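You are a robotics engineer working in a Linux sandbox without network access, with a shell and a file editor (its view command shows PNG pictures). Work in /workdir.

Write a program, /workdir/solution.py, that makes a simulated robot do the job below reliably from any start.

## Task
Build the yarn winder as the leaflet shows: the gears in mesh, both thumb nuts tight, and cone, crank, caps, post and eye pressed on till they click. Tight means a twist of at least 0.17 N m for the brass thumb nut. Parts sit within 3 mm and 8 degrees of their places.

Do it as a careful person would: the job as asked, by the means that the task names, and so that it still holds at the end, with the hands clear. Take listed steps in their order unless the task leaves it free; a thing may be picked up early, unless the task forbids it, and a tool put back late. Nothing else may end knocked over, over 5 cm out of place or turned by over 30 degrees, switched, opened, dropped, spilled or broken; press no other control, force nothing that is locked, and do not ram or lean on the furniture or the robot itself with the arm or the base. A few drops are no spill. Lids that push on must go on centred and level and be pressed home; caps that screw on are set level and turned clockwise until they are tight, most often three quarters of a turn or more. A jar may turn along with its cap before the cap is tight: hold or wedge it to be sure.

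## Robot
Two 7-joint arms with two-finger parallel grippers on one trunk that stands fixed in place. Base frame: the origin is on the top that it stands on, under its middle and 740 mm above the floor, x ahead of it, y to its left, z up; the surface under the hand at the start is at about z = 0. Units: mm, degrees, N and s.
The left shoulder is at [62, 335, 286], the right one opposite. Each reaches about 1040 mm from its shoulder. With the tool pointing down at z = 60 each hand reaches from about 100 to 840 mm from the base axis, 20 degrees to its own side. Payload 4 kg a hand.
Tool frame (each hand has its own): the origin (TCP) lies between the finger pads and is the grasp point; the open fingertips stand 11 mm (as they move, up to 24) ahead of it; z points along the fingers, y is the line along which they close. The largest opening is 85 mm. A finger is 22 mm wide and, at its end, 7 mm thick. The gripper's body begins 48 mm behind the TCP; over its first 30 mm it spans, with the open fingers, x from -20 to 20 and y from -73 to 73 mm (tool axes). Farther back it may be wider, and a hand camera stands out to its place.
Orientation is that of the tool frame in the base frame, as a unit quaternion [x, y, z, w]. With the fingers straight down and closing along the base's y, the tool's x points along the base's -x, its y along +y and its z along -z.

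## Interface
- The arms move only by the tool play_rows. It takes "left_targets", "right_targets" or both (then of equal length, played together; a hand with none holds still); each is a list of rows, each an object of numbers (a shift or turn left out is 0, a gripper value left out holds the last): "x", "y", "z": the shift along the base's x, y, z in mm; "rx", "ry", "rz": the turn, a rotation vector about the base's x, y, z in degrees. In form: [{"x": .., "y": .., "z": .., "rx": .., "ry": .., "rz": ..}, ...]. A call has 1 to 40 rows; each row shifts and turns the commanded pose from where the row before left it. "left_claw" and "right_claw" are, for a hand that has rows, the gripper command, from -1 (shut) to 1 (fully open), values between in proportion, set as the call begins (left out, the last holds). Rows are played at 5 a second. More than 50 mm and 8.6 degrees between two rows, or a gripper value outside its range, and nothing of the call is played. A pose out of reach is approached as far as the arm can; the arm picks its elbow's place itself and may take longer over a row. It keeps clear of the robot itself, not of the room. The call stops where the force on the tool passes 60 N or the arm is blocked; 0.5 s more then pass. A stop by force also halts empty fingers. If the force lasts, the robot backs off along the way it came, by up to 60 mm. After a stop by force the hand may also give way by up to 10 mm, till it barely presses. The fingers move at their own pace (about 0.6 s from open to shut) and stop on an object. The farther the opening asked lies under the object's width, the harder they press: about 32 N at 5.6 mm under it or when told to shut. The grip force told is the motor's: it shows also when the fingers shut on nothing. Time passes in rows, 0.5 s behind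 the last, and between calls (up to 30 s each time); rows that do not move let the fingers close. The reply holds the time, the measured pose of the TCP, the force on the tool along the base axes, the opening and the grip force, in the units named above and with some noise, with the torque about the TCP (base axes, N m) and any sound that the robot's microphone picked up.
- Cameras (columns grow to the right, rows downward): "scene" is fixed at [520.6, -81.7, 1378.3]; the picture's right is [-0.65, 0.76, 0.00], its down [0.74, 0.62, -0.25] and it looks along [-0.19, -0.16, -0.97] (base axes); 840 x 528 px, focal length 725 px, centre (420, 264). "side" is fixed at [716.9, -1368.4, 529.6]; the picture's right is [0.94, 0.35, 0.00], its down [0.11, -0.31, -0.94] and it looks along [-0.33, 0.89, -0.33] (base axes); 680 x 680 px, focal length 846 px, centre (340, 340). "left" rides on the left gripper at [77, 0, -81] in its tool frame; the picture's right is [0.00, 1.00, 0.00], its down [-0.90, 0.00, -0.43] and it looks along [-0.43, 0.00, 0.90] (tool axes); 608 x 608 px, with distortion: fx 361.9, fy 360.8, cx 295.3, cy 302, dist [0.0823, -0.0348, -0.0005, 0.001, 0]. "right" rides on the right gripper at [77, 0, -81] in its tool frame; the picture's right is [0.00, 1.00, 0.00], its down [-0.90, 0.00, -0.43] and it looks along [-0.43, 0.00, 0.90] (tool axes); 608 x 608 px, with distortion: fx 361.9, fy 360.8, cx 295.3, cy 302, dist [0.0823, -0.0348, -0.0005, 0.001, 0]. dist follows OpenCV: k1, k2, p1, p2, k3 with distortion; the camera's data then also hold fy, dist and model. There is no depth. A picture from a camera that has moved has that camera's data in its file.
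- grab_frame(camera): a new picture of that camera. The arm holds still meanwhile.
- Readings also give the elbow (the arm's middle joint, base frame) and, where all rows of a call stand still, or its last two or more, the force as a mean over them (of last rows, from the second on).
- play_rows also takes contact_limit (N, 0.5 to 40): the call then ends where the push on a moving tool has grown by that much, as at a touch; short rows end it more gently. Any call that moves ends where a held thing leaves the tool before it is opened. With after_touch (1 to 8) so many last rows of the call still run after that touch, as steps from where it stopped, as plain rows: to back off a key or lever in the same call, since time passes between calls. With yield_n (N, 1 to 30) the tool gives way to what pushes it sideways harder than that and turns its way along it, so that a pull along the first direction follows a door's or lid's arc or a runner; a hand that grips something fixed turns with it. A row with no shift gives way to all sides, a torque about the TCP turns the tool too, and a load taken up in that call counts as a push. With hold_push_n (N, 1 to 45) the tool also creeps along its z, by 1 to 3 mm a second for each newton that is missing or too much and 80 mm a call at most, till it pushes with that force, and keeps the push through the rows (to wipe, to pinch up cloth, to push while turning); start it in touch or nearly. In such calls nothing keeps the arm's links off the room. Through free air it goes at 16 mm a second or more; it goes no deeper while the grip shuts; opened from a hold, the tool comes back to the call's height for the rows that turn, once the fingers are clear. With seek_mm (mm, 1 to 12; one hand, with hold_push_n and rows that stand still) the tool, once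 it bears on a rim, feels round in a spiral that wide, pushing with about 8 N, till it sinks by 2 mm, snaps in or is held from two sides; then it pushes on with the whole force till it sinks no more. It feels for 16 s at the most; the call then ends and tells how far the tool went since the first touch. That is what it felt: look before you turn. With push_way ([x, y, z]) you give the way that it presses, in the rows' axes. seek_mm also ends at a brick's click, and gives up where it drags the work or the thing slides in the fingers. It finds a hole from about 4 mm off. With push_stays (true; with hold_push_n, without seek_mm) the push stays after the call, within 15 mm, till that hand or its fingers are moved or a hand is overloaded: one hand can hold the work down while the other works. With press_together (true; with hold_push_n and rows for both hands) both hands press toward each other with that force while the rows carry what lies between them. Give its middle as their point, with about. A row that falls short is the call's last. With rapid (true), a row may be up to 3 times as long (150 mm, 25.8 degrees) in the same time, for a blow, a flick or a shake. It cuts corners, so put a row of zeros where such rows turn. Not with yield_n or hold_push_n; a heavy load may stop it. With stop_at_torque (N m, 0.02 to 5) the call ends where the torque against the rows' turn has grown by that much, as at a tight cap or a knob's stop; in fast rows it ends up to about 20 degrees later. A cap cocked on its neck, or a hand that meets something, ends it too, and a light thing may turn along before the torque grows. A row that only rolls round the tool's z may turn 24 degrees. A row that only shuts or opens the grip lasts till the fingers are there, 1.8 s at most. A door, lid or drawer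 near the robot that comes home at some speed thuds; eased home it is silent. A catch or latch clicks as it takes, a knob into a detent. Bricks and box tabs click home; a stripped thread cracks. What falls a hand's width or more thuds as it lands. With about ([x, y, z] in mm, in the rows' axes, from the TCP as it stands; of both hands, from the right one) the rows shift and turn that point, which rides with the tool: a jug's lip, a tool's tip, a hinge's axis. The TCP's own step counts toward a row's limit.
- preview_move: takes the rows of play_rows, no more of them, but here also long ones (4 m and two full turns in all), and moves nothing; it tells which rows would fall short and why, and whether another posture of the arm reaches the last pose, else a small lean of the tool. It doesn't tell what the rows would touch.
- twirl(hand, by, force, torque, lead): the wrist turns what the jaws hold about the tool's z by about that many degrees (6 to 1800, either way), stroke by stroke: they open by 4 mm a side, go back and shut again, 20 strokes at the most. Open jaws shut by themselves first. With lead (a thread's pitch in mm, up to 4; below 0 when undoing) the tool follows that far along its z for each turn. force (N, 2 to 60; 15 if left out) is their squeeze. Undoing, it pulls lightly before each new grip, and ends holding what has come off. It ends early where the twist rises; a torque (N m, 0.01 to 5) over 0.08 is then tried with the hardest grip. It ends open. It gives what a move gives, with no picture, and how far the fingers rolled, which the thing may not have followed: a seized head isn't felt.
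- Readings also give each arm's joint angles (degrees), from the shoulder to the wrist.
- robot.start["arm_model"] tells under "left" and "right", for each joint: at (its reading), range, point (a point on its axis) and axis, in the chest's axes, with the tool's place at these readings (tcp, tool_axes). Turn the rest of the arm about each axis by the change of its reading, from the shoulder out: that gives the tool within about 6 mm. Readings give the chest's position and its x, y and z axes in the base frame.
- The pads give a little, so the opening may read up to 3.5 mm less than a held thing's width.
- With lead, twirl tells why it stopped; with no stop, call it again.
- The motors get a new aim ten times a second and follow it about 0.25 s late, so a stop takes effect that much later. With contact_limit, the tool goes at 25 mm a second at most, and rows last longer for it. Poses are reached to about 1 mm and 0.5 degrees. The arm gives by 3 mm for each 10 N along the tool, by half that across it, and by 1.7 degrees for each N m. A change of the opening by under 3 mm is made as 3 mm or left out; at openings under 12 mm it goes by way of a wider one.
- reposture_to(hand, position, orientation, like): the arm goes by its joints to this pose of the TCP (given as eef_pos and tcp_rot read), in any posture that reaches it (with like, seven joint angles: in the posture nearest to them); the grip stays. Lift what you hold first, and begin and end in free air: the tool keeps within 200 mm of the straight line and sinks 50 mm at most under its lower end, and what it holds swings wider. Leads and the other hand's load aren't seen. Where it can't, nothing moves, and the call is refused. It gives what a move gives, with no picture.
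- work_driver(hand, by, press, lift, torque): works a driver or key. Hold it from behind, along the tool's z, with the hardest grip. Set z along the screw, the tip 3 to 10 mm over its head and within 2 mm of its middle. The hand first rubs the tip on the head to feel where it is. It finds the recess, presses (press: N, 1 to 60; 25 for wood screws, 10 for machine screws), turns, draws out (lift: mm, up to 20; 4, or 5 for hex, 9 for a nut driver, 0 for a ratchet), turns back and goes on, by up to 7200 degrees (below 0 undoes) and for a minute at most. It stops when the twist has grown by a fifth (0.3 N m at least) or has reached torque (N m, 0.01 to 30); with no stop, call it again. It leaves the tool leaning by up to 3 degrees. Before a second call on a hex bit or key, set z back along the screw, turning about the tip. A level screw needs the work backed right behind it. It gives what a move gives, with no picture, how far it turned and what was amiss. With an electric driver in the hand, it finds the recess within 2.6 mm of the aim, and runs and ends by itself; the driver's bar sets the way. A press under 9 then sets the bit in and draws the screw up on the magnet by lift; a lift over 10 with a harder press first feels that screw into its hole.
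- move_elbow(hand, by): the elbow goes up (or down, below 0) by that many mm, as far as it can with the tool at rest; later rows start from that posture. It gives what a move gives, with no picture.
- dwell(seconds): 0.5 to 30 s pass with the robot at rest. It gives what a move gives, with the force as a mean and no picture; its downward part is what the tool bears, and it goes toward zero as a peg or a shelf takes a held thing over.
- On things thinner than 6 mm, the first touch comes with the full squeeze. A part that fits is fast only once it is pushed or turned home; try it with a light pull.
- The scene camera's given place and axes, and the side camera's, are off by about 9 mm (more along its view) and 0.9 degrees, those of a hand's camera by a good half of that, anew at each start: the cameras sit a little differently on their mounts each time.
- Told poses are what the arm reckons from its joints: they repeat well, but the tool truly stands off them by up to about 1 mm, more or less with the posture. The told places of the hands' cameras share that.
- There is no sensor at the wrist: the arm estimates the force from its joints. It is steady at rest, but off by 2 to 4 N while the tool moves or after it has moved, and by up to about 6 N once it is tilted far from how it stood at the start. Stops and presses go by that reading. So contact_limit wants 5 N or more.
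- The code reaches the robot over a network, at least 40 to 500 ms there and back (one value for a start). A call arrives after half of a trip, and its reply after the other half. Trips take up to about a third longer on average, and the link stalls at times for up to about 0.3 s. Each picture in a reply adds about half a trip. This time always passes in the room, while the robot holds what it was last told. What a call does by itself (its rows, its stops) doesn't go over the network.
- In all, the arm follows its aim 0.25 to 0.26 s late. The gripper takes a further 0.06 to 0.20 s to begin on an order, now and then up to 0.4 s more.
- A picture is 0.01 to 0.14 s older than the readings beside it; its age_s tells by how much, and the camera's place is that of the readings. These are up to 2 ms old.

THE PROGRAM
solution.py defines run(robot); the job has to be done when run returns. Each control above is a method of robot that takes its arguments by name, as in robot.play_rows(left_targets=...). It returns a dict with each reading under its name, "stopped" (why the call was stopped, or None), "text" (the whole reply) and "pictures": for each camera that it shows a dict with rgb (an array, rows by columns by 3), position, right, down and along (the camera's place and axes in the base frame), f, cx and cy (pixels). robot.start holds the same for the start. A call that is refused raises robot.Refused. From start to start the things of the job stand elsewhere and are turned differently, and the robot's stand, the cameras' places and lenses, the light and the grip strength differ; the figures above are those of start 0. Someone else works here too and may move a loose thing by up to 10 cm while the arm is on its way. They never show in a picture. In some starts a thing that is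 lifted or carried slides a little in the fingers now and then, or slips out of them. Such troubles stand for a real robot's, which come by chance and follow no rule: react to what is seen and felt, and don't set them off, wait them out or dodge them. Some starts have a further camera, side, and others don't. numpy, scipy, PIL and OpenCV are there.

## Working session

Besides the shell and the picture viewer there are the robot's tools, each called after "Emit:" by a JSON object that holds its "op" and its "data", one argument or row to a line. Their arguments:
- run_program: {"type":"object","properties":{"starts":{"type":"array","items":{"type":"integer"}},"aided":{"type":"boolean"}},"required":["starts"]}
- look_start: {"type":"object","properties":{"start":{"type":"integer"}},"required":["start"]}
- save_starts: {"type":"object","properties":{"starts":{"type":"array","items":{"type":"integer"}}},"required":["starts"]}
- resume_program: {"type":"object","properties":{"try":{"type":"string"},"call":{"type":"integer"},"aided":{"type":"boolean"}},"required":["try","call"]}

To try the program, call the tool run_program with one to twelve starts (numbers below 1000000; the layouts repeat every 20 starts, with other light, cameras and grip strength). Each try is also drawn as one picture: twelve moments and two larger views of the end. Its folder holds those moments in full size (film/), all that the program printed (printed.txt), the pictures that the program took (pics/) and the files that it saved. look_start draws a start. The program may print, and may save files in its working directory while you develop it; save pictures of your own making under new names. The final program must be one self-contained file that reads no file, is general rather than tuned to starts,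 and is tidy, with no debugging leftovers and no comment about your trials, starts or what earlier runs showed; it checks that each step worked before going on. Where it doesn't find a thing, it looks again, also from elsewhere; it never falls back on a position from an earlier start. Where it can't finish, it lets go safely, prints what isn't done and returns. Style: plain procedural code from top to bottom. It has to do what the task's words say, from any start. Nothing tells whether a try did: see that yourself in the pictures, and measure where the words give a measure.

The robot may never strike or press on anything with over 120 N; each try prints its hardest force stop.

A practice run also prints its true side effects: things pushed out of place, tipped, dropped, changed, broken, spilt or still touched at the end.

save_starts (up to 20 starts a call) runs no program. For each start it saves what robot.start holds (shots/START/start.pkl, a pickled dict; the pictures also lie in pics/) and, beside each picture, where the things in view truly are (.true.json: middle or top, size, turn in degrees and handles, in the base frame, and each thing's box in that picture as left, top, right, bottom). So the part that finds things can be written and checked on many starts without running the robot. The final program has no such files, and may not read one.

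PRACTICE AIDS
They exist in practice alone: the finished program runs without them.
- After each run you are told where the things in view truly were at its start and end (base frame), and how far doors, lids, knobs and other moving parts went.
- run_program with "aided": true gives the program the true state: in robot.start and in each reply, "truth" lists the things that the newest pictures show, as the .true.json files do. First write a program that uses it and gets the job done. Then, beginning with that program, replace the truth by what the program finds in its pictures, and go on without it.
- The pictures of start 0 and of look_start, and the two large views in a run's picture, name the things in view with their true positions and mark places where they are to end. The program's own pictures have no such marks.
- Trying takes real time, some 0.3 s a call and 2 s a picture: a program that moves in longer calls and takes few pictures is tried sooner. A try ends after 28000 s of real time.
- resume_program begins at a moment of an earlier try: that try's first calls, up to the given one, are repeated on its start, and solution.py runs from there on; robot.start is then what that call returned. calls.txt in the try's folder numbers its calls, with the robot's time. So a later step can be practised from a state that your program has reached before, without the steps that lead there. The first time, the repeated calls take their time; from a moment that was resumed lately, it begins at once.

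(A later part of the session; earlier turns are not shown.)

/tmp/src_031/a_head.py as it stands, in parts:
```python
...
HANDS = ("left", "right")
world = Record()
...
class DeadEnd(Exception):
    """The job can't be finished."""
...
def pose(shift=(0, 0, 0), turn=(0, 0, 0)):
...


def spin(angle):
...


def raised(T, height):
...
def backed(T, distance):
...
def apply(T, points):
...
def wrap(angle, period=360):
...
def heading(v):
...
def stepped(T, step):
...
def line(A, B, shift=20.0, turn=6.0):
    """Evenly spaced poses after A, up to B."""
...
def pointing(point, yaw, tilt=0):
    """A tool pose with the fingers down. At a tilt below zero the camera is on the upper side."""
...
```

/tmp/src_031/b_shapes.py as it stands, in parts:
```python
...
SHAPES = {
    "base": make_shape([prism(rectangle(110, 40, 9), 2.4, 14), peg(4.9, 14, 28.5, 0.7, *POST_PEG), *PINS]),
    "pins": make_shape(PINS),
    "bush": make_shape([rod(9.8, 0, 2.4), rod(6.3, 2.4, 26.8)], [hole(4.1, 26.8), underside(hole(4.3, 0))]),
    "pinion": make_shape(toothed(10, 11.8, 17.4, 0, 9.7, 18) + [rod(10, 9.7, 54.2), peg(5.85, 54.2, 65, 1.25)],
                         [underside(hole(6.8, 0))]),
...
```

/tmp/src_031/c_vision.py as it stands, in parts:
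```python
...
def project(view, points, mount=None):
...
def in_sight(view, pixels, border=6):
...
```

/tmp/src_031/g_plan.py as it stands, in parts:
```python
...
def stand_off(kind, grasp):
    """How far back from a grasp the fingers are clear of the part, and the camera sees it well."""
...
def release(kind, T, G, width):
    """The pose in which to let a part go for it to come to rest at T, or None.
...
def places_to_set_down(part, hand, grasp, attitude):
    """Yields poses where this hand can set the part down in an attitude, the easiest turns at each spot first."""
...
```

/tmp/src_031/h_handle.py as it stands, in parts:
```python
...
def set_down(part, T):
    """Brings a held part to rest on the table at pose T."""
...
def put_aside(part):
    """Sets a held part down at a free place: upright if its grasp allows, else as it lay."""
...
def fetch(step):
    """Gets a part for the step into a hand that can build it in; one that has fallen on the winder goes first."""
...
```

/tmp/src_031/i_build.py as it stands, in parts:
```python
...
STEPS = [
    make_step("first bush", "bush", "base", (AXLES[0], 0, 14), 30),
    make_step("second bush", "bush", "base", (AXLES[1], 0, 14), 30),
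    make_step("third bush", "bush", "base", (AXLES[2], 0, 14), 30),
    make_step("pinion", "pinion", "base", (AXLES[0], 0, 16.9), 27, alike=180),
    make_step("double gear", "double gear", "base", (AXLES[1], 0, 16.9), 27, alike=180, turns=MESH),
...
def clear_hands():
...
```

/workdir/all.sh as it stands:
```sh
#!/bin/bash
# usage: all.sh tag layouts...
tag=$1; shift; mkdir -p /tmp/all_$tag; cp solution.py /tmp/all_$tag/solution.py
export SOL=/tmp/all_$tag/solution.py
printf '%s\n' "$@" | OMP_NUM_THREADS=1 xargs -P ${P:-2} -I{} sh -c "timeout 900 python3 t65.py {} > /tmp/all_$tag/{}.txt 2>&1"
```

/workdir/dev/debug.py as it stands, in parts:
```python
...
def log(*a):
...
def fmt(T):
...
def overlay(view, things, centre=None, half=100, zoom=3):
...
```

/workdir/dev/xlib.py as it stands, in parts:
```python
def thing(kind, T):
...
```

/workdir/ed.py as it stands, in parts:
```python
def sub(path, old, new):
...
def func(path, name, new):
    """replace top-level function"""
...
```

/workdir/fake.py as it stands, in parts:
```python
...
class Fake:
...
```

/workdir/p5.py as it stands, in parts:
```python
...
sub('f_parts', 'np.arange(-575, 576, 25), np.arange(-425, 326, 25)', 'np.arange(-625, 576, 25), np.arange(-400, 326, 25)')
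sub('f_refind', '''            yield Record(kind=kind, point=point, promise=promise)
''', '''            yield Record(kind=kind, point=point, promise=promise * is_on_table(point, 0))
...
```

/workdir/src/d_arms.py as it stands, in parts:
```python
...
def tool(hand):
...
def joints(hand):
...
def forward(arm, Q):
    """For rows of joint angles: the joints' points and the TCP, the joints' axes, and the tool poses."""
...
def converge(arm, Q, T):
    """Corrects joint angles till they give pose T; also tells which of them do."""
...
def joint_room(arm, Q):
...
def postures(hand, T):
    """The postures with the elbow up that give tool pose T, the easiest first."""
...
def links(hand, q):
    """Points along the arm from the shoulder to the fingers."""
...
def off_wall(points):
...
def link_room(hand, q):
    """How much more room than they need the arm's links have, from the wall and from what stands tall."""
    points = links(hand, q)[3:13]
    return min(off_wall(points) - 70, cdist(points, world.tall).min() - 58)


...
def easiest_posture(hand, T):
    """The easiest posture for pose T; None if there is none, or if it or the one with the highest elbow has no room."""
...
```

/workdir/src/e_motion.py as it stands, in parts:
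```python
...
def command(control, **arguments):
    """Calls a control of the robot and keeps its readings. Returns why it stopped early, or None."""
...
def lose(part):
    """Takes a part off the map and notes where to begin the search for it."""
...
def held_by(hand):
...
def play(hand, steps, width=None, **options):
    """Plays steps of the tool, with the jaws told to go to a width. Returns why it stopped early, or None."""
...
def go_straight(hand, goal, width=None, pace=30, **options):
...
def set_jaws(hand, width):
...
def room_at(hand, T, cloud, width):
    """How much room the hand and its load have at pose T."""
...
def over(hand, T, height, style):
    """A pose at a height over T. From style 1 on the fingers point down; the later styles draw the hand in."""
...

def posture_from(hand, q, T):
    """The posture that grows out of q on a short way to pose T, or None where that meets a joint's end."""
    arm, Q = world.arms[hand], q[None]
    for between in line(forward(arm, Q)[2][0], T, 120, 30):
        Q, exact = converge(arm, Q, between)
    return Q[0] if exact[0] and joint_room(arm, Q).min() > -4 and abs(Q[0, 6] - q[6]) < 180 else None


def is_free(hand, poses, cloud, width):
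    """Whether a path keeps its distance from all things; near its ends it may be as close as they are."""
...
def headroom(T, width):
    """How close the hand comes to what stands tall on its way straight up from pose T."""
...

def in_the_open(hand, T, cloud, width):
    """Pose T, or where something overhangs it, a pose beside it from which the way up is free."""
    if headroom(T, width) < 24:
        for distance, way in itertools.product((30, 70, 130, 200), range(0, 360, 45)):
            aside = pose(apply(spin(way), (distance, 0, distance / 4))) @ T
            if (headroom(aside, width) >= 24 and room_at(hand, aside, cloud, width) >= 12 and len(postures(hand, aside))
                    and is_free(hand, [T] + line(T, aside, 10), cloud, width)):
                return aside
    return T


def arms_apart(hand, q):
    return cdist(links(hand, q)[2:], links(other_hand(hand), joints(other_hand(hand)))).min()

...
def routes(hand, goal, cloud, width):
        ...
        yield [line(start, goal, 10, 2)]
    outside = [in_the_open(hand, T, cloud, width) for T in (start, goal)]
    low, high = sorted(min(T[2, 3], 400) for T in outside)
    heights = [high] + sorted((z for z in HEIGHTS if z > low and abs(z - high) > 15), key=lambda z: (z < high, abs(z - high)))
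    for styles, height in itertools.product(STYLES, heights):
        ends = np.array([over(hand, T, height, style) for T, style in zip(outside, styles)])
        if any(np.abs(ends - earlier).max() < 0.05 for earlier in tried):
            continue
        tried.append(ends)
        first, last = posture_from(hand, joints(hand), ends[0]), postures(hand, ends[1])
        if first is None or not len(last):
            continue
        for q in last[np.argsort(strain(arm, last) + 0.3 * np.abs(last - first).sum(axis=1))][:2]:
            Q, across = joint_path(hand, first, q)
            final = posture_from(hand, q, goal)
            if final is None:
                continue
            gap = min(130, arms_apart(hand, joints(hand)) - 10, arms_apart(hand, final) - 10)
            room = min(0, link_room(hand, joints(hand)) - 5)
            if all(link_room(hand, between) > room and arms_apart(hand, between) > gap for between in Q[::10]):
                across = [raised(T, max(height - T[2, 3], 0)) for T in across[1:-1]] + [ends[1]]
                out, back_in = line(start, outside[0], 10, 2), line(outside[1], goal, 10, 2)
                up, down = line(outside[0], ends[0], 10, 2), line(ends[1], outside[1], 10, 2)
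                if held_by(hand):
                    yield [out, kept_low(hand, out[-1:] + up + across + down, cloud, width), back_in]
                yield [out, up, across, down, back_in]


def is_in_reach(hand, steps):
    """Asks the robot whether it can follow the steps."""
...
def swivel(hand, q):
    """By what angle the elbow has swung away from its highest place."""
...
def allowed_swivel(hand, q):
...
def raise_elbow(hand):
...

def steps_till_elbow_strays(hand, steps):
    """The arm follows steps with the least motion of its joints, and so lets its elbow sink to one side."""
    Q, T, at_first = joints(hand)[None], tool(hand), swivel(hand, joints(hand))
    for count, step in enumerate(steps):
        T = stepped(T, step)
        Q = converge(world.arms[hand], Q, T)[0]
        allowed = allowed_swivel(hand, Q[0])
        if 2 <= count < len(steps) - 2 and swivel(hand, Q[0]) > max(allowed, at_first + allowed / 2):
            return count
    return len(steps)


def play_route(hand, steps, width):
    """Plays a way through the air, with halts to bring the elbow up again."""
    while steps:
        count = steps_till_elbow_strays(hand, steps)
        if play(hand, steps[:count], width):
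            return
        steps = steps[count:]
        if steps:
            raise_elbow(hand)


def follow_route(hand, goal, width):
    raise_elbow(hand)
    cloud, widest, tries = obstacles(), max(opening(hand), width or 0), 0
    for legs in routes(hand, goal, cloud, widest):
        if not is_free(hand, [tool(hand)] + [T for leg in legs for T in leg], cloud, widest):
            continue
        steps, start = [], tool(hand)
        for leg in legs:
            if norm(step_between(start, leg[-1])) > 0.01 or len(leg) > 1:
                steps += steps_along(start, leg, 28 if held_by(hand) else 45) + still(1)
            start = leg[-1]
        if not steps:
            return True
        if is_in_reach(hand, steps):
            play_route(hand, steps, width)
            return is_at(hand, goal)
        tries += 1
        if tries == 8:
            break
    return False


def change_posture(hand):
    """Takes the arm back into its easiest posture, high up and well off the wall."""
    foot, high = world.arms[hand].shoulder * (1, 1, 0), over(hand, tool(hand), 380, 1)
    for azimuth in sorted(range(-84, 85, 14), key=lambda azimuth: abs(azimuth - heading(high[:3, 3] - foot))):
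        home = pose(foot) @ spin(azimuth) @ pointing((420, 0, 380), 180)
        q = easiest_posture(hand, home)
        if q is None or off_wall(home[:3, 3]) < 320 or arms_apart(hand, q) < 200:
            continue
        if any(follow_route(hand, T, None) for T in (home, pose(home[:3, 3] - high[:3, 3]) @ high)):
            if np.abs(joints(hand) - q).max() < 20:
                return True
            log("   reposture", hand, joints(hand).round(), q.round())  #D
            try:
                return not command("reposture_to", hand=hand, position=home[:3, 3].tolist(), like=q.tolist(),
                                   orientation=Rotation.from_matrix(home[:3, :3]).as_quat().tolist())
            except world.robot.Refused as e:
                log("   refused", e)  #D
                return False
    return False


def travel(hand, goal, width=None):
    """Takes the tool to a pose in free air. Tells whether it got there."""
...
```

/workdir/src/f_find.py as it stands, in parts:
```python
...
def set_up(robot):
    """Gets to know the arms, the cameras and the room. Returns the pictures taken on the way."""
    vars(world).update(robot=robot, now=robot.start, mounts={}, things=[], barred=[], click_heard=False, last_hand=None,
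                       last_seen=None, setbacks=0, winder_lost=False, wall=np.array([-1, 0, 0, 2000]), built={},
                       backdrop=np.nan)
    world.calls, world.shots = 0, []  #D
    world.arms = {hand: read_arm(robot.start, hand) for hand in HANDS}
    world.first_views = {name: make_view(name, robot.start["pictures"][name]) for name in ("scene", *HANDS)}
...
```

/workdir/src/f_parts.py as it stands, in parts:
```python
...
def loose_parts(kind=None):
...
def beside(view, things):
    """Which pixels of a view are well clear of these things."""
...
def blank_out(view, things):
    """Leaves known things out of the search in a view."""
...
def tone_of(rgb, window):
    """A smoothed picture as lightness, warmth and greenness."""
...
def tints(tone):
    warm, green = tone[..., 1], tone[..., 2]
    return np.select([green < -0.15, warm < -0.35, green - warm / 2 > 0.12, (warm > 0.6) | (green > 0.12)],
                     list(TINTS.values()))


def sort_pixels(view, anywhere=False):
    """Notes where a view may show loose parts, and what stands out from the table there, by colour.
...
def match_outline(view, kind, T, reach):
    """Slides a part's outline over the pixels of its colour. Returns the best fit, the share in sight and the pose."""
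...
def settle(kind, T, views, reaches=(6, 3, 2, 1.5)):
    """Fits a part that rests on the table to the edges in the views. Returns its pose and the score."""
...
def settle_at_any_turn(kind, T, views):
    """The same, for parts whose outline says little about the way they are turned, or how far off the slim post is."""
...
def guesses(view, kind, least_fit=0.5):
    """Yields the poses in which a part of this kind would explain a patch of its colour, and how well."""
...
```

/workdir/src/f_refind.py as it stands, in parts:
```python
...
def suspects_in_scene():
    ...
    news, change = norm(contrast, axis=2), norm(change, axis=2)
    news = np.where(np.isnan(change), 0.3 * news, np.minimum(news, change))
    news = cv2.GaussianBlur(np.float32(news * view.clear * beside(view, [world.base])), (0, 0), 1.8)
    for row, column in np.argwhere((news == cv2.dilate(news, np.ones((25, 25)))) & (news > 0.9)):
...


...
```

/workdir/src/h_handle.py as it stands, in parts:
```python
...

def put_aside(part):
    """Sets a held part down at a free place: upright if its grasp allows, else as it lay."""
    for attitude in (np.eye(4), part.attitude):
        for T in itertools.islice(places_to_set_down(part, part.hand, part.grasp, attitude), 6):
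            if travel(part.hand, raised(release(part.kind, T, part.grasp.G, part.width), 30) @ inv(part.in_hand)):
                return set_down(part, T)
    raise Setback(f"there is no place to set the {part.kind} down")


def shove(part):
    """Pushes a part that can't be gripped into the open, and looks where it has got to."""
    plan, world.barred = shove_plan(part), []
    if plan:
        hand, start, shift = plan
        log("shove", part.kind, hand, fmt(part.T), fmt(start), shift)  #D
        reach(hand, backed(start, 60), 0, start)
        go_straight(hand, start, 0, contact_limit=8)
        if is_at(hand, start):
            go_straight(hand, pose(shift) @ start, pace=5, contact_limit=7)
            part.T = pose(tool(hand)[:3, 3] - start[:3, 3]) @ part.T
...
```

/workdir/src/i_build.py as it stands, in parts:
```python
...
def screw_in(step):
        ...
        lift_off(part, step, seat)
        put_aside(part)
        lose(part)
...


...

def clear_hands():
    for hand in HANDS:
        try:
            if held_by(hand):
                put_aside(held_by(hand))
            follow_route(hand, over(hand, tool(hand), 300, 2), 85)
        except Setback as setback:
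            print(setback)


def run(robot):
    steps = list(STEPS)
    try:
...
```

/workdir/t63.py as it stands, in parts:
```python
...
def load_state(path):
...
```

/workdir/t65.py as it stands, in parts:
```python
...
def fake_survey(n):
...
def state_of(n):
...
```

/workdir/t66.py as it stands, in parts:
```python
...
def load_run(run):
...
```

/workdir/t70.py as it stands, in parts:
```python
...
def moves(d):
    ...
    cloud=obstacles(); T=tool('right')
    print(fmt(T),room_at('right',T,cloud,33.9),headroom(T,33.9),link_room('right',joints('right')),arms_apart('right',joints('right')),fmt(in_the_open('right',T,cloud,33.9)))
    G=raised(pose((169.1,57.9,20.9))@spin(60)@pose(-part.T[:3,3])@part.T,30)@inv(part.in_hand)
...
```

```bash
cd /workdir && cat > t71.py <<'EOF'
exec(open('t66.py').read().split("if __name__")[0])
views=load_run('032_start127'); T0=pose((89.2,-183.9,0))@spin(-4.3); kind='double gear'; ims=[]
for i,v in enumerate(views[:80]):
    m=apply(T0,SHAPES[kind].middle); d=norm(m-v.told[:3,3])
    if in_sight(v,project(v,m),5) and d<520:
        sort_pixels(v); blank_out(v,loose_parts())
        fit,share,T=match_outline(v,kind,T0,4); sc=settle_at_any_turn(kind,T0,[v])[1]
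        print(i,round(d),'fit %.2f share %.2f score %.2f'%(fit,share,sc),'light',tone_of(v.rgb,5)[tuple(project(v,m+(15,0,0)).astype(int)[::-1])].round(2).tolist(),[(fmt(T),round(f,2),round(settle(kind,T,[v])[1],2)) for T,f in guesses(v,kind) if norm(T[:2,3]-T0[:2,3])<50])
        a=overlay(v,[],m,70,1.7); w=Record(**vars(v)); w.rgb=np.dstack([v.masks['white']*255,v.open*120,v.open*120]).astype(np.uint8); b=overlay(w,[],m,70,1.7)
        ims.append(np.vstack([a,b]))
ims=ims[:14]
while len(ims)%7: ims.append(0*ims[0])
cv2.imwrite('v/a.png',np.vstack([np.hstack(ims[i:i+7]) for i in range(0,len(ims),7)])[...,::-1])
print(apply(inv(world.room),T0[:3,3]))
EOF
OMP_NUM_THREADS=1 python3 t71.py
```

```text
6 408 fit 0.08 share 1.01 score 0.23 light [5.340000152587891, 0.07999999821186066, 0.019999999552965164] []
10 358 fit 0.12 share 1.01 score 0.17 light [5.510000228881836, 0.029999999329447746, 0.009999999776482582] []
11 388 fit 0.26 share 1.01 score 0.27 light [5.570000171661377, 0.0, -0.0] []
13 452 fit 0.41 share 1.01 score 0.27 light [5.550000190734863, 0.029999999329447746, 0.009999999776482582] [('(98.7,-191.3,0.0) yaw 0.0 lean 0.0', np.float64(0.54), np.float64(0.26)), ('(104.2,-191.4,27.4) yaw -105.0 lean 123.0', np.float64(0.51), np.float64(0.28)), ('(103.5,-205.3,37.0) yaw 180.0 lean 180.0', np.float64(0.5), np.float64(0.26))]
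18 389 fit 0.26 share 1.01 score 0.25 light [5.570000171661377, -0.0, 0.0] []
26 356 fit 0.57 share 1.01 score 0.37 light [5.570000171661377, 0.0, 0.0] [('(89.6,-190.3,0.0) yaw 0.0 lean 0.0', np.float64(0.58), np.float64(0.27)), ('(82.8,-196.7,27.4) yaw 44.0 lean 123.0', np.float64(0.57), np.float64(0.23))]
29 510 fit 0.00 share 0.01 score 0.00 light [5.329999923706055, 0.1599999964237213, 0.03999999910593033] []
56 346 fit 0.85 share 1.01 score 0.47 light [5.570000171661377, 0.009999999776482582, 0.0] [('(86.6,-183.9,0.0) yaw 0.0 lean 0.0', np.float64(0.88), np.float64(0.45)), ('(89.6,-171.4,27.4) yaw -129.0 lean 123.0', np.float64(0.81), np.float64(0.3)), ('(84.4,-173.5,37.0) yaw 180.0 lean 180.0', np.float64(0.76), np.float64(0.36))]
57 179 fit 0.63 share 1.01 score 0.47 light [5.519999980926514, 0.019999999552965164, 0.009999999776482582] [('(88.5,-182.1,0.0) yaw 0.0 lean 0.0', np.float64(0.7), np.float64(0.38)), ('(88.2,-165.7,27.4) yaw -87.0 lean 123.0', np.float64(0.67), np.float64(0.16)), ('(86.6,-166.3,37.0) yaw 180.0 lean 180.0', np.float64(0.6), np.float64(0.14))]
58 243 fit 0.21 share 1.01 score 0.32 light [5.159999847412109, 0.07000000029802322, 0.019999999552965164] []
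59 245 fit 0.16 share 1.01 score 0.28 light [5.570000171661377, 0.0, 0.0] []
65 470 fit 0.25 share 0.57 score 0.25 light [5.559999942779541, 0.019999999552965164, 0.009999999776482582] []
69 370 fit 0.32 share 1.01 score 0.30 light [5.340000152587891, 0.10000000149011612, 0.029999999329447746] []
72 179 fit 0.65 share 1.01 score 0.46 light [5.28000020980835, 0.05999999865889549, 0.019999999552965164] [('(88.9,-182.3,0.0) yaw 0.0 lean 0.0', np.float64(0.67), np.float64(0.37)), ('(92.7,-166.9,27.4) yaw -135.0 lean 123.0', np.float64(0.68), np.float64(0.2)), ('(87.8,-167.5,37.0) yaw 180.0 lean 180.0', np.float64(0.62), np.float64(0.15))]
73 242 fit 0.24 share 1.01 score 0.34 light [5.099999904632568, 0.10999999940395355, 0.019999999552965164] []
74 245 fit 0.20 share 1.01 score 0.30 light [5.570000171661377, 0.0, -0.0] []
79 177 fit 0.69 share 1.01 score 0.48 light [5.03000020980835, 0.09000000357627869, 0.029999999329447746] [('(88.5,-183.2,0.0) yaw 0.0 lean 0.0', np.float64(0.62), np.float64(0.39)), ('(92.0,-164.6,37.0) yaw 180.0 lean 180.0', np.float64(0.52), np.float64(0.15))]
[-356.9 -194.5    0.1]
```

View /workdir/v/a.png

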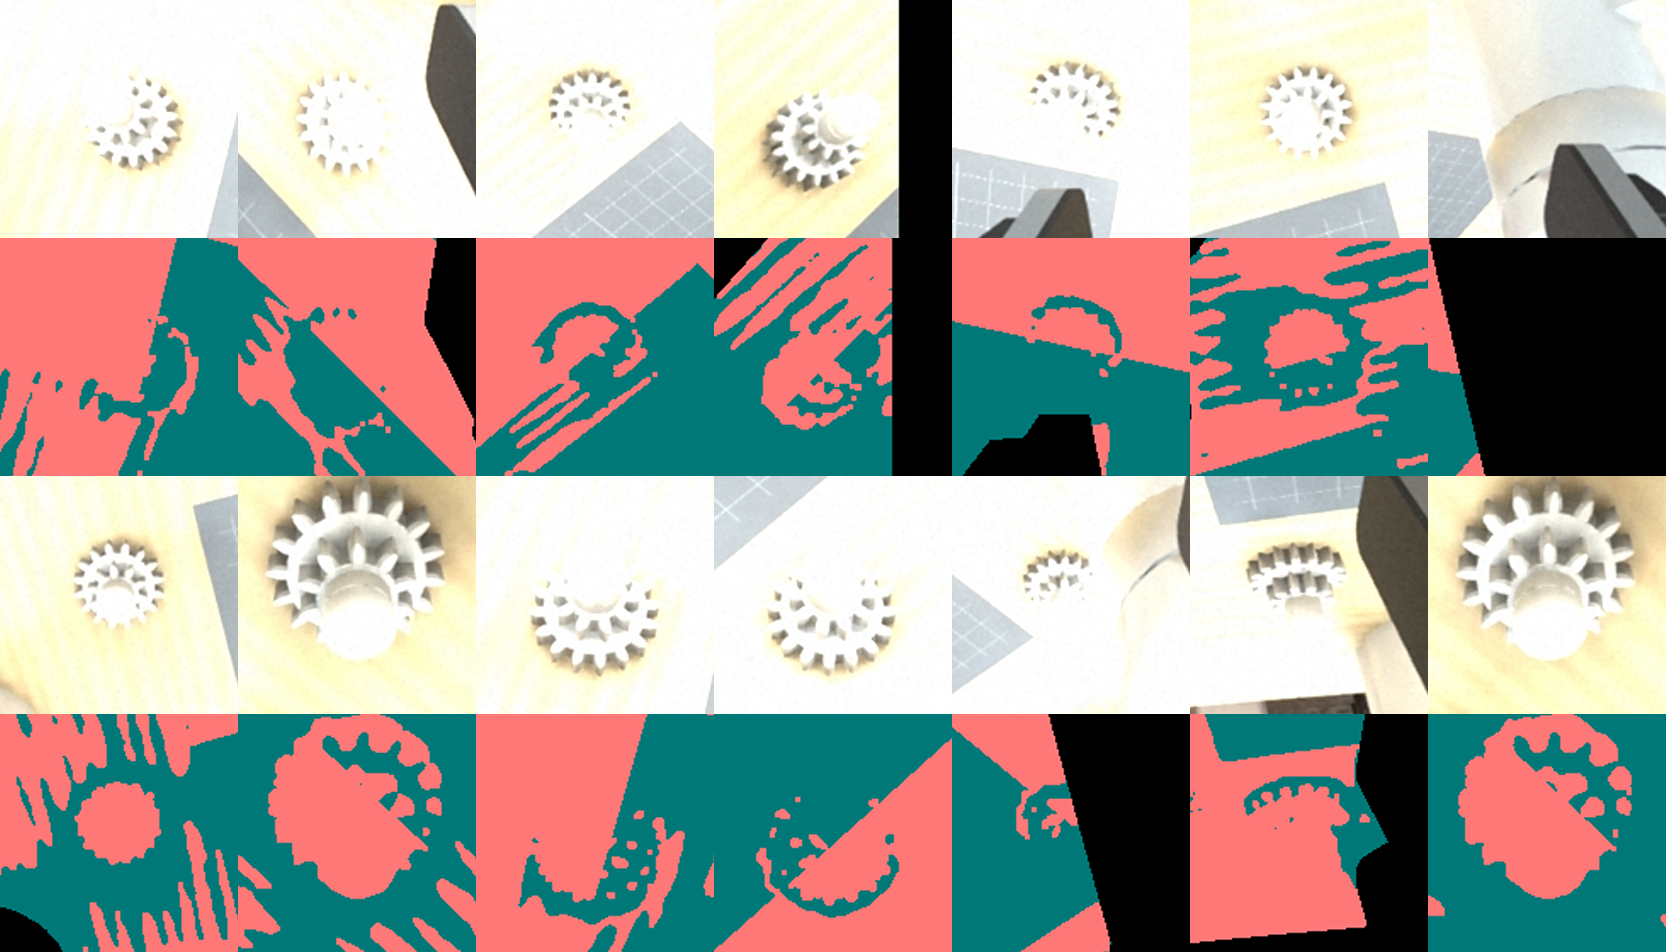

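```bash
cd /workdir && cp -r src /tmp/src_032 && cat > /tmp/e5.py <<'EOF'
from ed import *
func('e_','in_the_open','''def in_the_open(hand, T, cloud, width):
    """Pose T, or where something overhangs it, a pose beside it from which the way up is free."""
    def is_open(T):
        return headroom(T, width) >= 24 and is_free(hand, [T] + line(T, raised(T, 150), 8), cloud, width)

    if not is_open(T):
        for distance, way in itertools.product((30, 70, 130, 200), range(0, 360, 45)):
            aside = pose(apply(spin(way), (distance, 0, distance / 4))) @ T
            if (room_at(hand, aside, cloud, width) >= 12 and is_open(aside) and len(postures(hand, aside))
                    and is_free(hand, [T] + line(T, aside, 10), cloud, width)):
                return aside
    return T
''')
sub('e_','''        tried.append(ends)
''','''        tried.append(ends)
        up, down = line(outside[0], ends[0], 10, 2), line(ends[1], outside[1], 10, 2)
        if not is_free(hand, [start] + up[::2] + down[::-2] + [goal], cloud, width):
            continue
''')
sub('e_','''                up, down = line(outside[0], ends[0], 10, 2), line(ends[1], outside[1], 10, 2)
                if held_by''','''                if held_by''')
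func('e_','steps_till_elbow_strays','''def safe_steps(hand, steps, least_room):
    """How many steps can be played before the elbow has sunk to one side or comes too near something.

    The arm follows steps with the least motion of its joints.
    """
    Q, T, at_first = joints(hand)[None], tool(hand), swivel(hand, joints(hand))
    for count, step in enumerate(steps):
        T = stepped(T, step)
        Q = converge(world.arms[hand], Q, T)[0]
        allowed = allowed_swivel(hand, Q[0])
        strays = 2 <= count < len(steps) - 2 and swivel(hand, Q[0]) > max(allowed, at_first + allowed / 2)
        if strays or link_room(hand, Q[0]) < least_room:
            return count
    return len(steps)
''')
func('e_','play_route','''def play_route(hand, steps, width):
    """Plays a way through the air, with halts to bring the elbow up again."""
    least_room = min(link_room(hand, joints(hand)) - 5, -8)
    while steps:
        count = safe_steps(hand, steps, least_room)
        if not count: log("   halted", hand, joints(hand).round(), link_room(hand, joints(hand)))  #D
        if not count or play(hand, steps[:count], width):
            return
        steps = steps[count:]
        if steps:
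            raise_elbow(hand)
''')
sub('d_','off_wall(points) - 70','off_wall(points) - 88')
sub('e_','''        if is_in_reach(hand, steps):
            play_route(hand, steps, width)
''','''        if is_in_reach(hand, steps):
            world.vain_plans = 0
            play_route(hand, steps, width)
''')
sub('e_','''        if tries == 8:
            break
    return False
''','''        if tries == 8:
            break
    world.vain_plans += 1
    if world.vain_plans > 150:
        world.vain_plans = 0
        raise DeadEnd("the arms find no way")
    return False
''')
sub('e_','''    for azimuth in sorted(range(-84, 85, 14), key=lambda azimuth: abs(azimuth - heading(high[:3, 3] - foot))):
        home = pose(foot) @ spin(azimuth) @ pointing((420, 0, 380), 180)
        q = easiest_posture(hand, home)
        if q is None or off_wall(home[:3, 3]) < 320 or arms_apart(hand, q) < 200:
            continue
''','''    azimuths = sorted(range(-84, 85, 14), key=lambda azimuth: abs(azimuth - heading(high[:3, 3] - foot)))
    homes = [pose(foot) @ spin(azimuth) @ pointing((420, 0, 380), 180) for azimuth in azimuths]
    homes = [(home, easiest_posture(hand, home)) for home in homes if off_wall(home[:3, 3]) >= 320]
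    for home, q in [(home, q) for home, q in homes if q is not None and arms_apart(hand, q) >= 200][:5]:
''')
sub('f_find','backdrop=np.nan)','backdrop=np.nan, vain_plans=0)')
func('h_','put_aside','''def put_aside(part):
    """Sets a held part down at a free place: upright if its grasp allows, else as it lay, and at worst where it is."""
    hand = part.hand
    for attitude in (np.eye(4), part.attitude):
        for T in itertools.islice(places_to_set_down(part, hand, part.grasp, attitude), 4):
            if travel(hand, raised(release(part.kind, T, part.grasp.G, part.width), 30) @ inv(part.in_hand)):
                return set_down(part, T)
    let_go(part)


def let_go(part):
    """Lowers a held part till it touches something, opens the fingers and draws them back."""
    hand, height = part.hand, apply(part.T, SHAPES[part.kind].corners)[:, 2].min()
    go_straight(hand, raised(tool(hand), -height - 2), pace=6, contact_limit=6)
    part.hand = None
    lose(part)
    set_jaws(hand, part.grasp.opening)
    go_straight(hand, backed(tool(hand), stand_off(part.kind, part.grasp)))
''')
func('i_','clear_hands','''def clear_hands():
    """Sets down what a hand still holds, and draws both hands up and back."""
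    for hand in HANDS:
        try:
            if held_by(hand):
                put_aside(held_by(hand))
            follow_route(hand, over(hand, tool(hand), 300, 2), 85)
        except (Setback, DeadEnd) as reason:
            print(reason)
            if held_by(hand):
                let_go(held_by(hand))
''')
sub('f_refind','''    news = np.where(np.isnan(change), 0.3 * news, np.minimum(news, change))
''','''    fixed = [thing for thing in world.things if SHAPES[thing.kind].radius > 150]
    off_fixed = cv2.erode(np.uint8(beside(view, fixed)), np.ones((21, 21)))
    news = np.where(np.isnan(change), 0.3 * news * off_fixed, np.minimum(news, change))
''')
EOF
python3 /tmp/e5.py; python3 mk.py; OMP_NUM_THREADS=1 timeout 200 python3 t70.py | head -5; sed -n '/^def change_posture/,/^def travel/p' src/e_motion.py
```

```text
solution.py 2545 lines
(126.4,-17.3,64.9) yaw 33.9 lean 155.9 14.412606524637013 25.442930266911016 107.30286120398634 226.73796528701203 (156.4,-17.3,72.4) yaw 33.9 lean 155.9
(172.8,14.7,59.3) yaw 93.9 lean 155.9 [76.4 43.7 -1.4 98.6  8.5 61.3 10.6] 25.137512354509255 30.0 (172.8,14.7,59.3) yaw 93.9 lean 155.9
1 52 True 14.0 (126.4,-17.3,64.9) yaw 33.9 lean 155.9 0 0.3
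2 54 True 14.0 (126.4,-17.3,64.9) yaw 33.9 lean 155.9 0 0.4
3 54 True 14.0 (126.4,-17.3,64.9) yaw 33.9 lean 155.9 0 0.7
def change_posture(hand):
    """Takes the arm back into its easiest posture, high up and well off the wall."""
    foot, high = world.arms[hand].shoulder * (1, 1, 0), over(hand, tool(hand), 380, 1)
    azimuths = sorted(range(-84, 85, 14), key=lambda azimuth: abs(azimuth - heading(high[:3, 3] - foot)))
    homes = [pose(foot) @ spin(azimuth) @ pointing((420, 0, 380), 180) for azimuth in azimuths]
    homes = [(home, easiest_posture(hand, home)) for home in homes if off_wall(home[:3, 3]) >= 320]
    for home, q in [(home, q) for home, q in homes if q is not None and arms_apart(hand, q) >= 200][:5]:
        if any(follow_route(hand, T, None) for T in (home, pose(home[:3, 3] - high[:3, 3]) @ high)):
            if np.abs(joints(hand) - q).max() < 20:
                return True
            log("   reposture", hand, joints(hand).round(), q.round())  #D
            try:
                return not command("reposture_to", hand=hand, position=home[:3, 3].tolist(), like=q.tolist(),
                                   orientation=Rotation.from_matrix(home[:3, :3]).as_quat().tolist())
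            except world.robot.Refused as e:
                log("   refused", e)  #D
                return False
    return False


def travel(hand, goal, width=None):
```

```bash
cd /workdir && cat > t72.py <<'EOF'
exec(open("t70.py").read().split("if __name__=='__main__':\n    load_state")[0])
for run in ('032_start127','032_start139','032_start131','032_start134','032_start138'):
    load_state(f'runs/{run}/state_first_bush_0.pkl'); M=moves('runs/'+run)
    print(run,world.wall,fmt(world.room),'shoulder',round(off_wall(world.arms['left'].shoulder)),fmt(inv(world.room)@world.leaflet.T))
    D=[off_wall(links('left',m[2]['left'][0])[3:8]) for m in M]
    print('  min',round(min(D)),'first',round(D[0]))
    for i,m in enumerate(M):
        if m[3] and 'blocked' in m[3]:
            for k in range(i-3,i+3):
                q=M[k][2]['left'][0]; P=links('left',q); print('    ',k,M[k][0],q.round(),P[5].round(),P[17].round(),[round(off_wall(p)) for p in P[[3,4,5,7,9,11]]],round(swivel('left',q)),M[k][3])
EOF
OMP_NUM_THREADS=1 python3 t72.py
```

```text
032_start127 [ -0.7  -0.7  -0.  471.6] (476.6,-306.8,-0.1) yaw -46.2 lean 0.0 shoulder 200 (-4.8,165.1,0.0) yaw -1.5 lean 0.0
  min 66 first 176
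     126 move_elbow [ -22.   11. -148.   87.   20.  103.  -71.] [128. 376. 699.] [  5.  91. 468.] [151, 135, 119, 180, 301, 422] 10 None
     127 play_rows [ -20.   20. -145.   79.   22.  110.  -50.] [183. 392. 684.] [ 59. 100. 520.] [120, 94, 68, 123, 232, 341] 30 None
     128 move_elbow [ -36.   17. -151.   80.   18.  108.  -42.] [145. 414. 689.] [ 58. 101. 519.] [128, 104, 80, 133, 238, 343] 19 None
     129 play_rows [ -35.   19. -151.   78.   19.  109.  -37.] [159. 420. 685.] [ 73. 106. 533.] [119, 93, 66, 117, 219, 321] 26 stopped in row 2 (left hand): the arm was blocked (upper arm on something outside); the commanded pose is now the measured one
     130 move_elbow [ -63.   16. -163.   78.   12.  107.  -25.] [ 97. 442. 690.] [ 72. 106. 533.] [138, 117, 96, 141, 231, 321] 10 None
     131 play_rows [ -68.   19. -158.   77.   16.  109.  -28.] [ 92. 459. 685.] [141. 129. 543.] [133, 110, 87, 124, 197, 270] 19 None
     204 move_elbow [ -90.   23. -151.   74.   23.  114.  -30.] [ 42. 494. 673.] [258. 258. 560.] [141, 120, 99, 108, 125, 143] 44 None
     205 play_rows [ -90.   23. -151.   74.   23.  114.  -30.] [ 42. 494. 673.] [258. 258. 560.] [141, 120, 99, 108, 125, 143] 44 None
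     206 move_elbow [-103.   21. -154.   74.   18.  112.  -23.] [ 10. 473. 678.] [258. 258. 560.] [164, 151, 137, 138, 141, 143] 34 None
     207 play_rows [ -60.   19. -143.   90.   16.  102.   57.] [113. 455. 684.] [173. 138. 460.] [126, 100, 75, 112, 184, 257] 25 stopped in row 18 (left hand): the arm was blocked (upper arm on something outside); the commanded pose is now the measured one
     208 move_elbow [ -75.   17. -151.   90.   12.  100.   64.] [ 73. 450. 689.] [173. 137. 461.] [146, 126, 107, 137, 197, 257] 17 None
     209 play_rows [ -86.  -18. -142.   75.  -11.   91.   14.] [ 35. 201. 686.] [204. -66. 379.] [266, 286, 307, 320, 345, 370] 17 None
032_start139 [ -0.7  -0.7  -0.  461.4] (477.0,-307.0,0.1) yaw -45.1 lean 0.0 shoulder 186 (12.5,161.3,-0.0) yaw 2.6 lean 0.0
  min 130 first 132
032_start131 [ -0.7  -0.7  -0.  468.7] (476.9,-306.1,-0.1) yaw -45.8 lean 0.0 shoulder 196 (-16.3,169.5,-0.0) yaw -1.6 lean 0.0
  min 153 first 202
032_start134 [ -0.7  -0.7  -0.  457.8] (476.9,-307.5,-0.1) yaw -44.8 lean 0.0 shoulder 181 (-0.0,160.4,-0.0) yaw -0.2 lean 0.0
  min 136 first 169
032_start138 [ -0.7  -0.7  -0.  512. ] (334.5,-94.7,-0.3) yaw -45.5 lean 0.0 shoulder 238 (-0.1,160.4,-0.1) yaw 0.2 lean 0.0
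  min 115 first 155
```

```bash
cd /workdir && cat > /tmp/e6.py <<'EOF'
from ed import *
func('d_','link_room','''def link_room(hand, q):
    """How much more room than they need the arm's links have, from the wall and from what stands tall."""
    points, wall_margins = links(hand, q)[3:13], np.clip(np.linspace(102, 62, 10), 70, 88)
    return min(off_wall(points - wall_margins[:, None] * world.wall[:3]), cdist(points, world.tall).min() - 58)
''')
EOF
python3 /tmp/e6.py; python3 mk.py; (V=1 OMP_NUM_THREADS=1 timeout 400 python3 t65.py 3 > /tmp/l3.txt 2>&1 &) ; V=1 OMP_NUM_THREADS=1 timeout 400 python3 t65.py 032_start120 > /tmp/l0.txt 2>&1; sleep 20; tail -1 /tmp/l0.txt /tmp/l3.txt -q | cut -c1-500; grep -E "STEP|SETBACK|halted|preview|repost|stopped" /tmp/l3.txt | head -60 | cut -c1-160
```

```text
solution.py 2545 linestail: option used in invalid context -- 1
```

```bash
cd /workdir && for f in /tmp/l0.txt /tmp/l3.txt; do tail -n1 $f | cut -c1-500; wc -l $f; done; head -30 /tmp/l3.txt | cut -c1-200
```

```text
032_start120  survey fails 0 t 138 OK cpu 119 t 546 prev-short 4 repost 0 detours {'cone': 2, 'crank': 1, 'post': 1, 'eye': 1}  elbows 29 worst [82, 82, 324]
115 /tmp/l0.txt
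0 /tmp/l3.txt
```

```bash
cd /workdir && sleep 45; tail -n1 /tmp/l3.txt | cut -c1-500; grep -E "STEP|SETBACK|halted|preview|repost|stopped" /tmp/l3.txt | head -60 | cut -c1-160; grep -c halted /tmp/l0.txt; ps aux --sort=-%cpu | head -3
```

```text
3  survey fails 0 t 112 OK cpu 148 t 586 prev-short 40 repost 1 detours {'cone': 2, 'crank': 1, 'eye': 1} {'first bush:the left arm found no way': 5} elbows 27 worst [86, 86, 304]
    STEP first bush 0 call 46
       preview: short: reach
       preview: short: reach
       preview: short: reach
       preview: short: reach
       preview: short: reach
       preview: short: reach
       preview: short: reach
       preview: short: reach
    SETBACK the left arm found no way
    STEP first bush 1 call 55
       preview: short: reach
       preview: short: reach
       preview: short: reach
       preview: short: reach
       preview: short: reach
       preview: short: reach
       preview: short: reach
       preview: short: reach
    SETBACK the left arm found no way
    STEP first bush 2 call 63
       preview: short: reach
       preview: short: reach
       preview: short: reach
       preview: short: reach
       preview: short: reach
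       preview: short: reach
       preview: short: reach
       preview: short: reach
    SETBACK the left arm found no way
    STEP first bush 3 call 71
       preview: short: reach
       preview: short: reach
       preview: short: reach
       preview: short: reach
       preview: short: reach
       preview: short: reach
       preview: short: reach
       preview: short: reach
    SETBACK the left arm found no way
    STEP first bush 4 call 79
       preview: short: reach
       preview: short: reach
       preview: short: reach
       preview: short: reach
       preview: short: reach
       preview: short: reach
       preview: short: reach
       preview: short: reach
    SETBACK the left arm found no way
    STEP first bush 5 call 87
       reposture left [62. 15. 28. 77. -7. 90.  7.] [44. 14.  3. 76. -1. 89.  1.]
    STEP second bush 0 call 107
    STEP third bush 0 call 122
    STEP pinion 0 call 135
    STEP double gear 0 call 146
    STEP drive gear 0 call 160
    STEP first spacer 0 call 171
    STEP second spacer 0 call 183
    STEP bridge 0 call 194
0
USER       PID %CPU %MEM    VSZ   RSS TTY      STAT START   TIME COMMAND
root      9155  0.8  0.0      0     0 ?        I    09:01   2:05 [kdamond.0]
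```

```bash
cd /workdir && cat > t73.py <<'EOF'
exec(open("t70.py").read().split("if __name__=='__main__':\n    load_state")[0])
load_state(state_of(int(sys.argv[1]))); fake_survey(8)
print({h:(joints(h).round(),fmt(tool(h))) for h in HANDS})
_fr=follow_route
def follow_route(h,g,w):
    n=len(LOG); r=_fr(h,g,w); print('  route',h,fmt(g),r,len(LOG)-n,joints(h).round(),'want',easiest_posture(h,g)); return r
_w=Fake.walk
def walk(s,h,rows,real=False):
    q,why=_w(s,h,rows,real)
    if why: print('      short at',q.round(),len(rows),why)
    return q,why
Fake.walk=walk
step=STEPS[int(sys.argv[2])] if len(sys.argv)>2 else STEPS[0]
try: fetch(step)
except Setback as e: print(e)
EOF
OMP_NUM_THREADS=1 timeout 300 python3 t73.py 3 | cut -c1-220
```

```text
{'left': (array([107., -20., 103., 116.,  16.,  86., 168.]), '(249.3,384.4,255.9) yaw -180.0 lean 155.0'), 'right': (array([-86., -14.,   5., 128.,   1.,  66., -59.]), '(50.2,-517.5,255.9) yaw -150.0 lean 180.0')}
      short at [175. -41. 101.  83.  43.  89. -54.] 31 short: reach
      short at [174. -40. 102.  84.  43.  89. -49.] 31 short: reach
      short at [173. -41. 104.  90.  42.  82. -47.] 29 short: reach
      short at [174. -50.  95.  89.  53.  89. -59.] 29 short: reach
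      short at [174. -45. 105.  93.  47.  78. -51.] 28 short: reach
      short at [174. -50.  97.  93.  55.  85. -55.] 28 short: reach
      short at [174. -54.  97.  96.  57.  82. -59.] 27 short: reach
      short at [175. -53.  99.  96.  59.  83. -57.] 27 short: reach
  route left (448.1,7.4,87.5) yaw -0.0 lean 180.0 False 9 [110. -15. 111. 116.  14.  85. 174.] want [ 40.5  40.1   1.5  92.   -1.3  48.  -38.5]
  route left (372.3,611.1,380.0) yaw 42.0 lean 180.0 False 0 [110. -15. 111. 116.  14.  85. 174.] want [-40.1  14.5   2.9  76.2  -0.7  89.4   0.9]
  route left (372.3,611.1,380.0) yaw 180.0 lean 180.0 False 0 [110. -15. 111. 116.  14.  85. 174.] want [ -40.1   14.5    2.9   76.2   -0.7   89.4 -137.1]
  route left (295.1,678.3,380.0) yaw 56.0 lean 180.0 False 0 [110. -15. 111. 116.  14.  85. 174.] want [-54.1  14.5   2.9  76.2  -0.7  89.4   0.9]
  route left (295.1,678.3,380.0) yaw 180.0 lean 180.0 False 0 [110. -15. 111. 116.  14.  85. 174.] want [ -54.1   14.5    2.9   76.2   -0.7   89.4 -123.1]
  route left (203.8,724.8,380.0) yaw 70.0 lean 180.0 False 0 [110. -15. 111. 116.  14.  85. 174.] want [-68.1  14.5   2.9  76.2  -0.7  89.4   0.9]
  route left (203.8,724.8,380.0) yaw 180.0 lean 180.0 False 0 [110. -15. 111. 116.  14.  85. 174.] want [ -68.1   14.5    2.9   76.2   -0.7   89.4 -109.1]
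  route left (372.3,49.1,380.0) yaw -42.0 lean 180.0 False 0 [110. -15. 111. 116.  14.  85. 174.] want [43.9 14.5  2.9 76.2 -0.7 89.4  0.9]
  route left (372.3,49.1,380.0) yaw 180.0 lean 180.0 False 0 [110. -15. 111. 116.  14.  85. 174.] want [ 43.9  14.5   2.9  76.2  -0.7  89.4 138.9]
  route left (104.1,747.8,380.0) yaw 84.0 lean 180.0 False 0 [110. -15. 111. 116.  14.  85. 174.] want [-82.1  14.5   2.9  76.2  -0.7  89.4   0.9]
  route left (104.1,747.8,380.0) yaw 180.0 lean 180.0 False 0 [110. -15. 111. 116.  14.  85. 174.] want [-82.1  14.5   2.9  76.2  -0.7  89.4 -95.1]
the left arm found no way
```

```bash
cd /workdir && cat > /tmp/e7.py <<'EOF'
from ed import *
func('d_','converge','''def converge(arm, Q, T, bounded=False):
    """Corrects joint angles till they give pose T; also tells which of them do. If bounded, joints stop at their ends."""
    free = np.ones((len(Q), 7, 1))
    for _ in range(5):
        points, axes, tools = forward(arm, Q)
        turn = Rotation.from_matrix(T[:3, :3] @ tools[:, :3, :3].transpose(0, 2, 1)).as_rotvec()
        miss = np.c_[T[:3, 3] - points[:, 7], 300 * turn]
        J = free * np.concatenate([np.cross(axes, points[:, 7:] - points[:, :7]), 300 * axes], axis=2)
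        Q = Q + np.degrees(J @ np.linalg.solve(J.transpose(0, 2, 1) @ J + 100 * np.eye(6), miss[..., None]))[..., 0]
        if bounded:
            free, Q = free * (joint_room(arm, Q) >= 0)[..., None], np.clip(Q, *arm.limits.T)
    return wrap(Q), norm(miss, axis=1) < 2
''')
func('e_','posture_from','''def posture_from(hand, q, T, bounded=False):
    """The posture that grows out of q on a short way to pose T, or None where a joint's end prevents that."""
    arm, Q = world.arms[hand], q[None]
    for between in line(forward(arm, Q)[2][0], T, 120, 30):
        Q, exact = converge(arm, Q, between, bounded)
    return Q[0] if exact[0] and joint_room(arm, Q).min() > -4 and abs(Q[0, 6] - q[6]) < 180 else None
''')
sub('e_','posture_from(hand, joints(hand), ends[0]),','posture_from(hand, joints(hand), ends[0], True),')
sub('e_','Q = converge(world.arms[hand], Q, T)[0]','Q = converge(world.arms[hand], Q, T, True)[0]')
func('e_','change_posture','''def reposture(hand, T, q):
    """Has the robot take the arm to pose T by its joints. Tells whether it did."""
    log("   reposture", hand, joints(hand).round(), q.round())  #D
    try:
        return not command("reposture_to", hand=hand, position=T[:3, 3].tolist(), like=q.tolist(),
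                           orientation=Rotation.from_matrix(T[:3, :3]).as_quat().tolist())
    except world.robot.Refused as e:
        log("   refused", e)  #D
        return False


def change_posture(hand):
    """Takes the arm back into its easiest posture, high up and well off the wall."""
    foot, high = world.arms[hand].shoulder * (1, 1, 0), over(hand, tool(hand), 380, 1)
    azimuths = sorted(range(-84, 85, 14), key=lambda azimuth: abs(azimuth - heading(high[:3, 3] - foot)))
    homes = [pose(foot) @ spin(azimuth) @ pointing((420, 0, 380), 180) for azimuth in azimuths]
    homes = [(home, easiest_posture(hand, home)) for home in homes if off_wall(home[:3, 3]) >= 320]
    for home, q in [(home, q) for home, q in homes if q is not None and arms_apart(hand, q) >= 200][:5]:
        lifted = raised(tool(hand), 380 - tool(hand)[2, 3])
        starts = [home, pose(home[:3, 3] - high[:3, 3]) @ high] + [lifted] * int(off_wall(lifted[:3, 3]) >= 320)
        if any(follow_route(hand, T, None) for T in starts):
            if np.abs(joints(hand) - q).max() < 20 or reposture(hand, home, q):
                return True
    return False
''')
EOF
python3 /tmp/e7.py; python3 mk.py; OMP_NUM_THREADS=1 timeout 300 python3 t73.py 3 | cut -c1-220 | tail -12
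```

```text
solution.py 2554 lines
{'left': (array([107., -20., 103., 116.,  16.,  86., 168.]), '(249.3,384.4,255.9) yaw -180.0 lean 155.0'), 'right': (array([-86., -14.,   5., 128.,   1.,  66., -59.]), '(50.2,-517.5,255.9) yaw -150.0 lean 180.0')}
      short at [175. -41. 101.  83.  43.  89. -54.] 31 short: reach
      short at [174. -40. 102.  84.  43.  89. -49.] 31 short: reach
      short at [174. -40.  98.  76.  40.  96. -50.] 35 short: reach
  route left (448.1,7.4,87.5) yaw -0.0 lean 180.0 True 6 [ 56.  42.  26.  93. -23.  51. -21.] want [ 40.5  40.1   1.5  92.   -1.3  48.  -38.5]
```

```bash
cd /workdir && sed -i 's/    return np.select(\[green < -0.15, warm < -0.35, green - warm \/ 2 > 0.12, (warm > 0.6) | (green > 0.12)\],/    conditions = [green < -0.15, warm < -0.35, green - warm \/ 2 > 0.12, (warm > 0.6) | (green > 0.12)]/; s/^                     list(TINTS.values()))/    return np.uint8(np.select(conditions, list(TINTS.values())))/' src/f_parts.py && sed -n '/^def tints/,/^def sort_pixels/p' src/f_parts.py | head -6; python3 mk.py; free -m; (./all.sh d 19 12 10 17 > /dev/null 2>&1 &); for s in 134 136 137 138 139 127 131; do echo == $s; grep -E "STEP|SOUND|pressed|check (cone|green|crank|end|post|eye|nut)" runs/032_start$s/log.txt | awk '/STEP first nut/,0' | sed -E 's/^\[[^]]*\] *//; s/ 0 call.*//; s/SOUND.*heard:/H:/; s/check [a-z ]*\[ *[-0-9.]+ +[-0-9.]+ +([-0-9.]+).*\] ([0-9.]+) .*/z\1 s\2/; s/pressed.*/P/' | cut -c1-28 | tr '\n' ' ' | sed 's/STEP/|/g'; echo; done; python3 - <<'EOF'
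from PIL import Image
import glob
print(Image.open('/workdir/runs/032_start134/film.png').size, sorted(glob.glob('/workdir/runs/032_start134/film/*')))
EOF
```

```text
def tints(tone):
    warm, green = tone[..., 1], tone[..., 2]
    conditions = [green < -0.15, warm < -0.35, green - warm / 2 > 0.12, (warm > 0.6) | (green > 0.12)]
    return np.uint8(np.select(conditions, list(TINTS.values())))


solution.py 2554 lines
               total        used        free      shared  buff/cache   available
Mem:            3984         375        3299          13         547        3609
Swap:              0           0           0
== 134
| first nut z0.2 s0.57 | second nut | second nut 1 call 394 z0.2 s0.60 | platter | cone H: snap z0.3 s0.55 | green cap H: snap z0.5 s0.49 | crank z2.2 s0.51 H: snap P z0.6 s0.55 | grip | end cap H: snap z-1.4 s0.12 | post H: snap z0.3 s0.27 | eye z1.2 s0.52 H: snap P z0.4 s0.52 
== 136
| first nut z-0.5 s0.63 | second nut z-0.2 s0.62 | platter | cone H: snap z1.6 s0.55 | green cap H: snap z0.2 s0.61 | crank z-1.2 s0.34 H: snap P z-1. s0.35 | grip | end cap | end cap 1 call 589 H: snap z-0.7 s0.13 | post H: snap z0.4 s0.32 | eye H: snap z0.3 s0.53 
== 137
| first nut z-0.5 s0.51 | second nut z-0.5 s0.62 | platter | cone H: snap z1.1 s0.53 | green cap H: snap z0. s0.69 | crank z2.9 s0.46 H: snap P z0.8 s0.45 | grip | end cap H: snap z-0.7 s0.14 | post H: snap z0.3 s0.46 | eye H: snap z0.2 s0.58 
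== 138
| first nut z0.1 s0.52 | second nut z-0.4 s0.60 | platter | cone H: snap z1.3 s0.62 | green cap H: snap z0.1 s0.56 | crank H: snap z0.3 s0.57 | grip | end cap H: snap z9.4 s0.20 | post H: snap z-0.1 s0.31 | eye H: snap z0.9 s0.55 
== 139
| first nut | first nut 1 call 232 z0.2 s0.55 | second nut z0.1 s0.65 | platter | cone H: snap z1. s0.67 | green cap H: snap z0.7 s0.66 | crank z1.3 s0.41 H: snap P z0.2 s0.43 | grip | end cap H: snap z-0.2 s0.17 | post H: snap z1.2 s0.41 | eye H: snap z1.7 s0.61 
== 127
| first nut z0. s0.72 | second nut z-0. s0.72 | platter | cone H: snap | hardest press of b z0.4 s0.59 | green cap H: snap | hardest press of b z-0.2 s0.66 | crank z2.7 s0.59 H: snap | hardest press of b P z1.4 s0.62 | grip | end cap H: snap | hardest press of b z7.8 s0.19 | post H: snap | hardest press of b z0.6 s0.42 | eye z1.8 s0.64 H: snap | hardest press of b P z0.9 s0.63 
== 131
| first nut z0.4 s0.66 | second nut z0.4 s0.65 | platter | cone H: snap z1.5 s0.46 | green cap H: snap z0.3 s0.61 | crank z2.1 s0.54 H: snap P z1.1 s0.59 | grip | end cap H: snap z4.9 s0.22 | post H: snap z-0.1 s0.32 | eye H: snap z-0.1 s0.55 
(1280, 1000) ['/workdir/runs/032_start134/film/00_0s.png', '/workdir/runs/032_start134/film/01_56s.png', '/workdir/runs/032_start134/film/02_154s.png', '/workdir/runs/032_start134/film/03_245s.png', '/workdir/runs/032_start134/film/04_382s.png', '/workdir/runs/032_start134/film/05_540s.png', '/workdir/runs/032_start134/film/06_740s.png', '/workdir/runs/032_start134/film/07_895s.png', '/workdir/runs/032_start134/film/08_1100s.png', '/workdir/runs/032_start134/film/09_1291s.png', '/workdir/runs/032_start134/film/10_1517s.png', '/workdir/runs/032_start134/film/11_1732s.png']
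```

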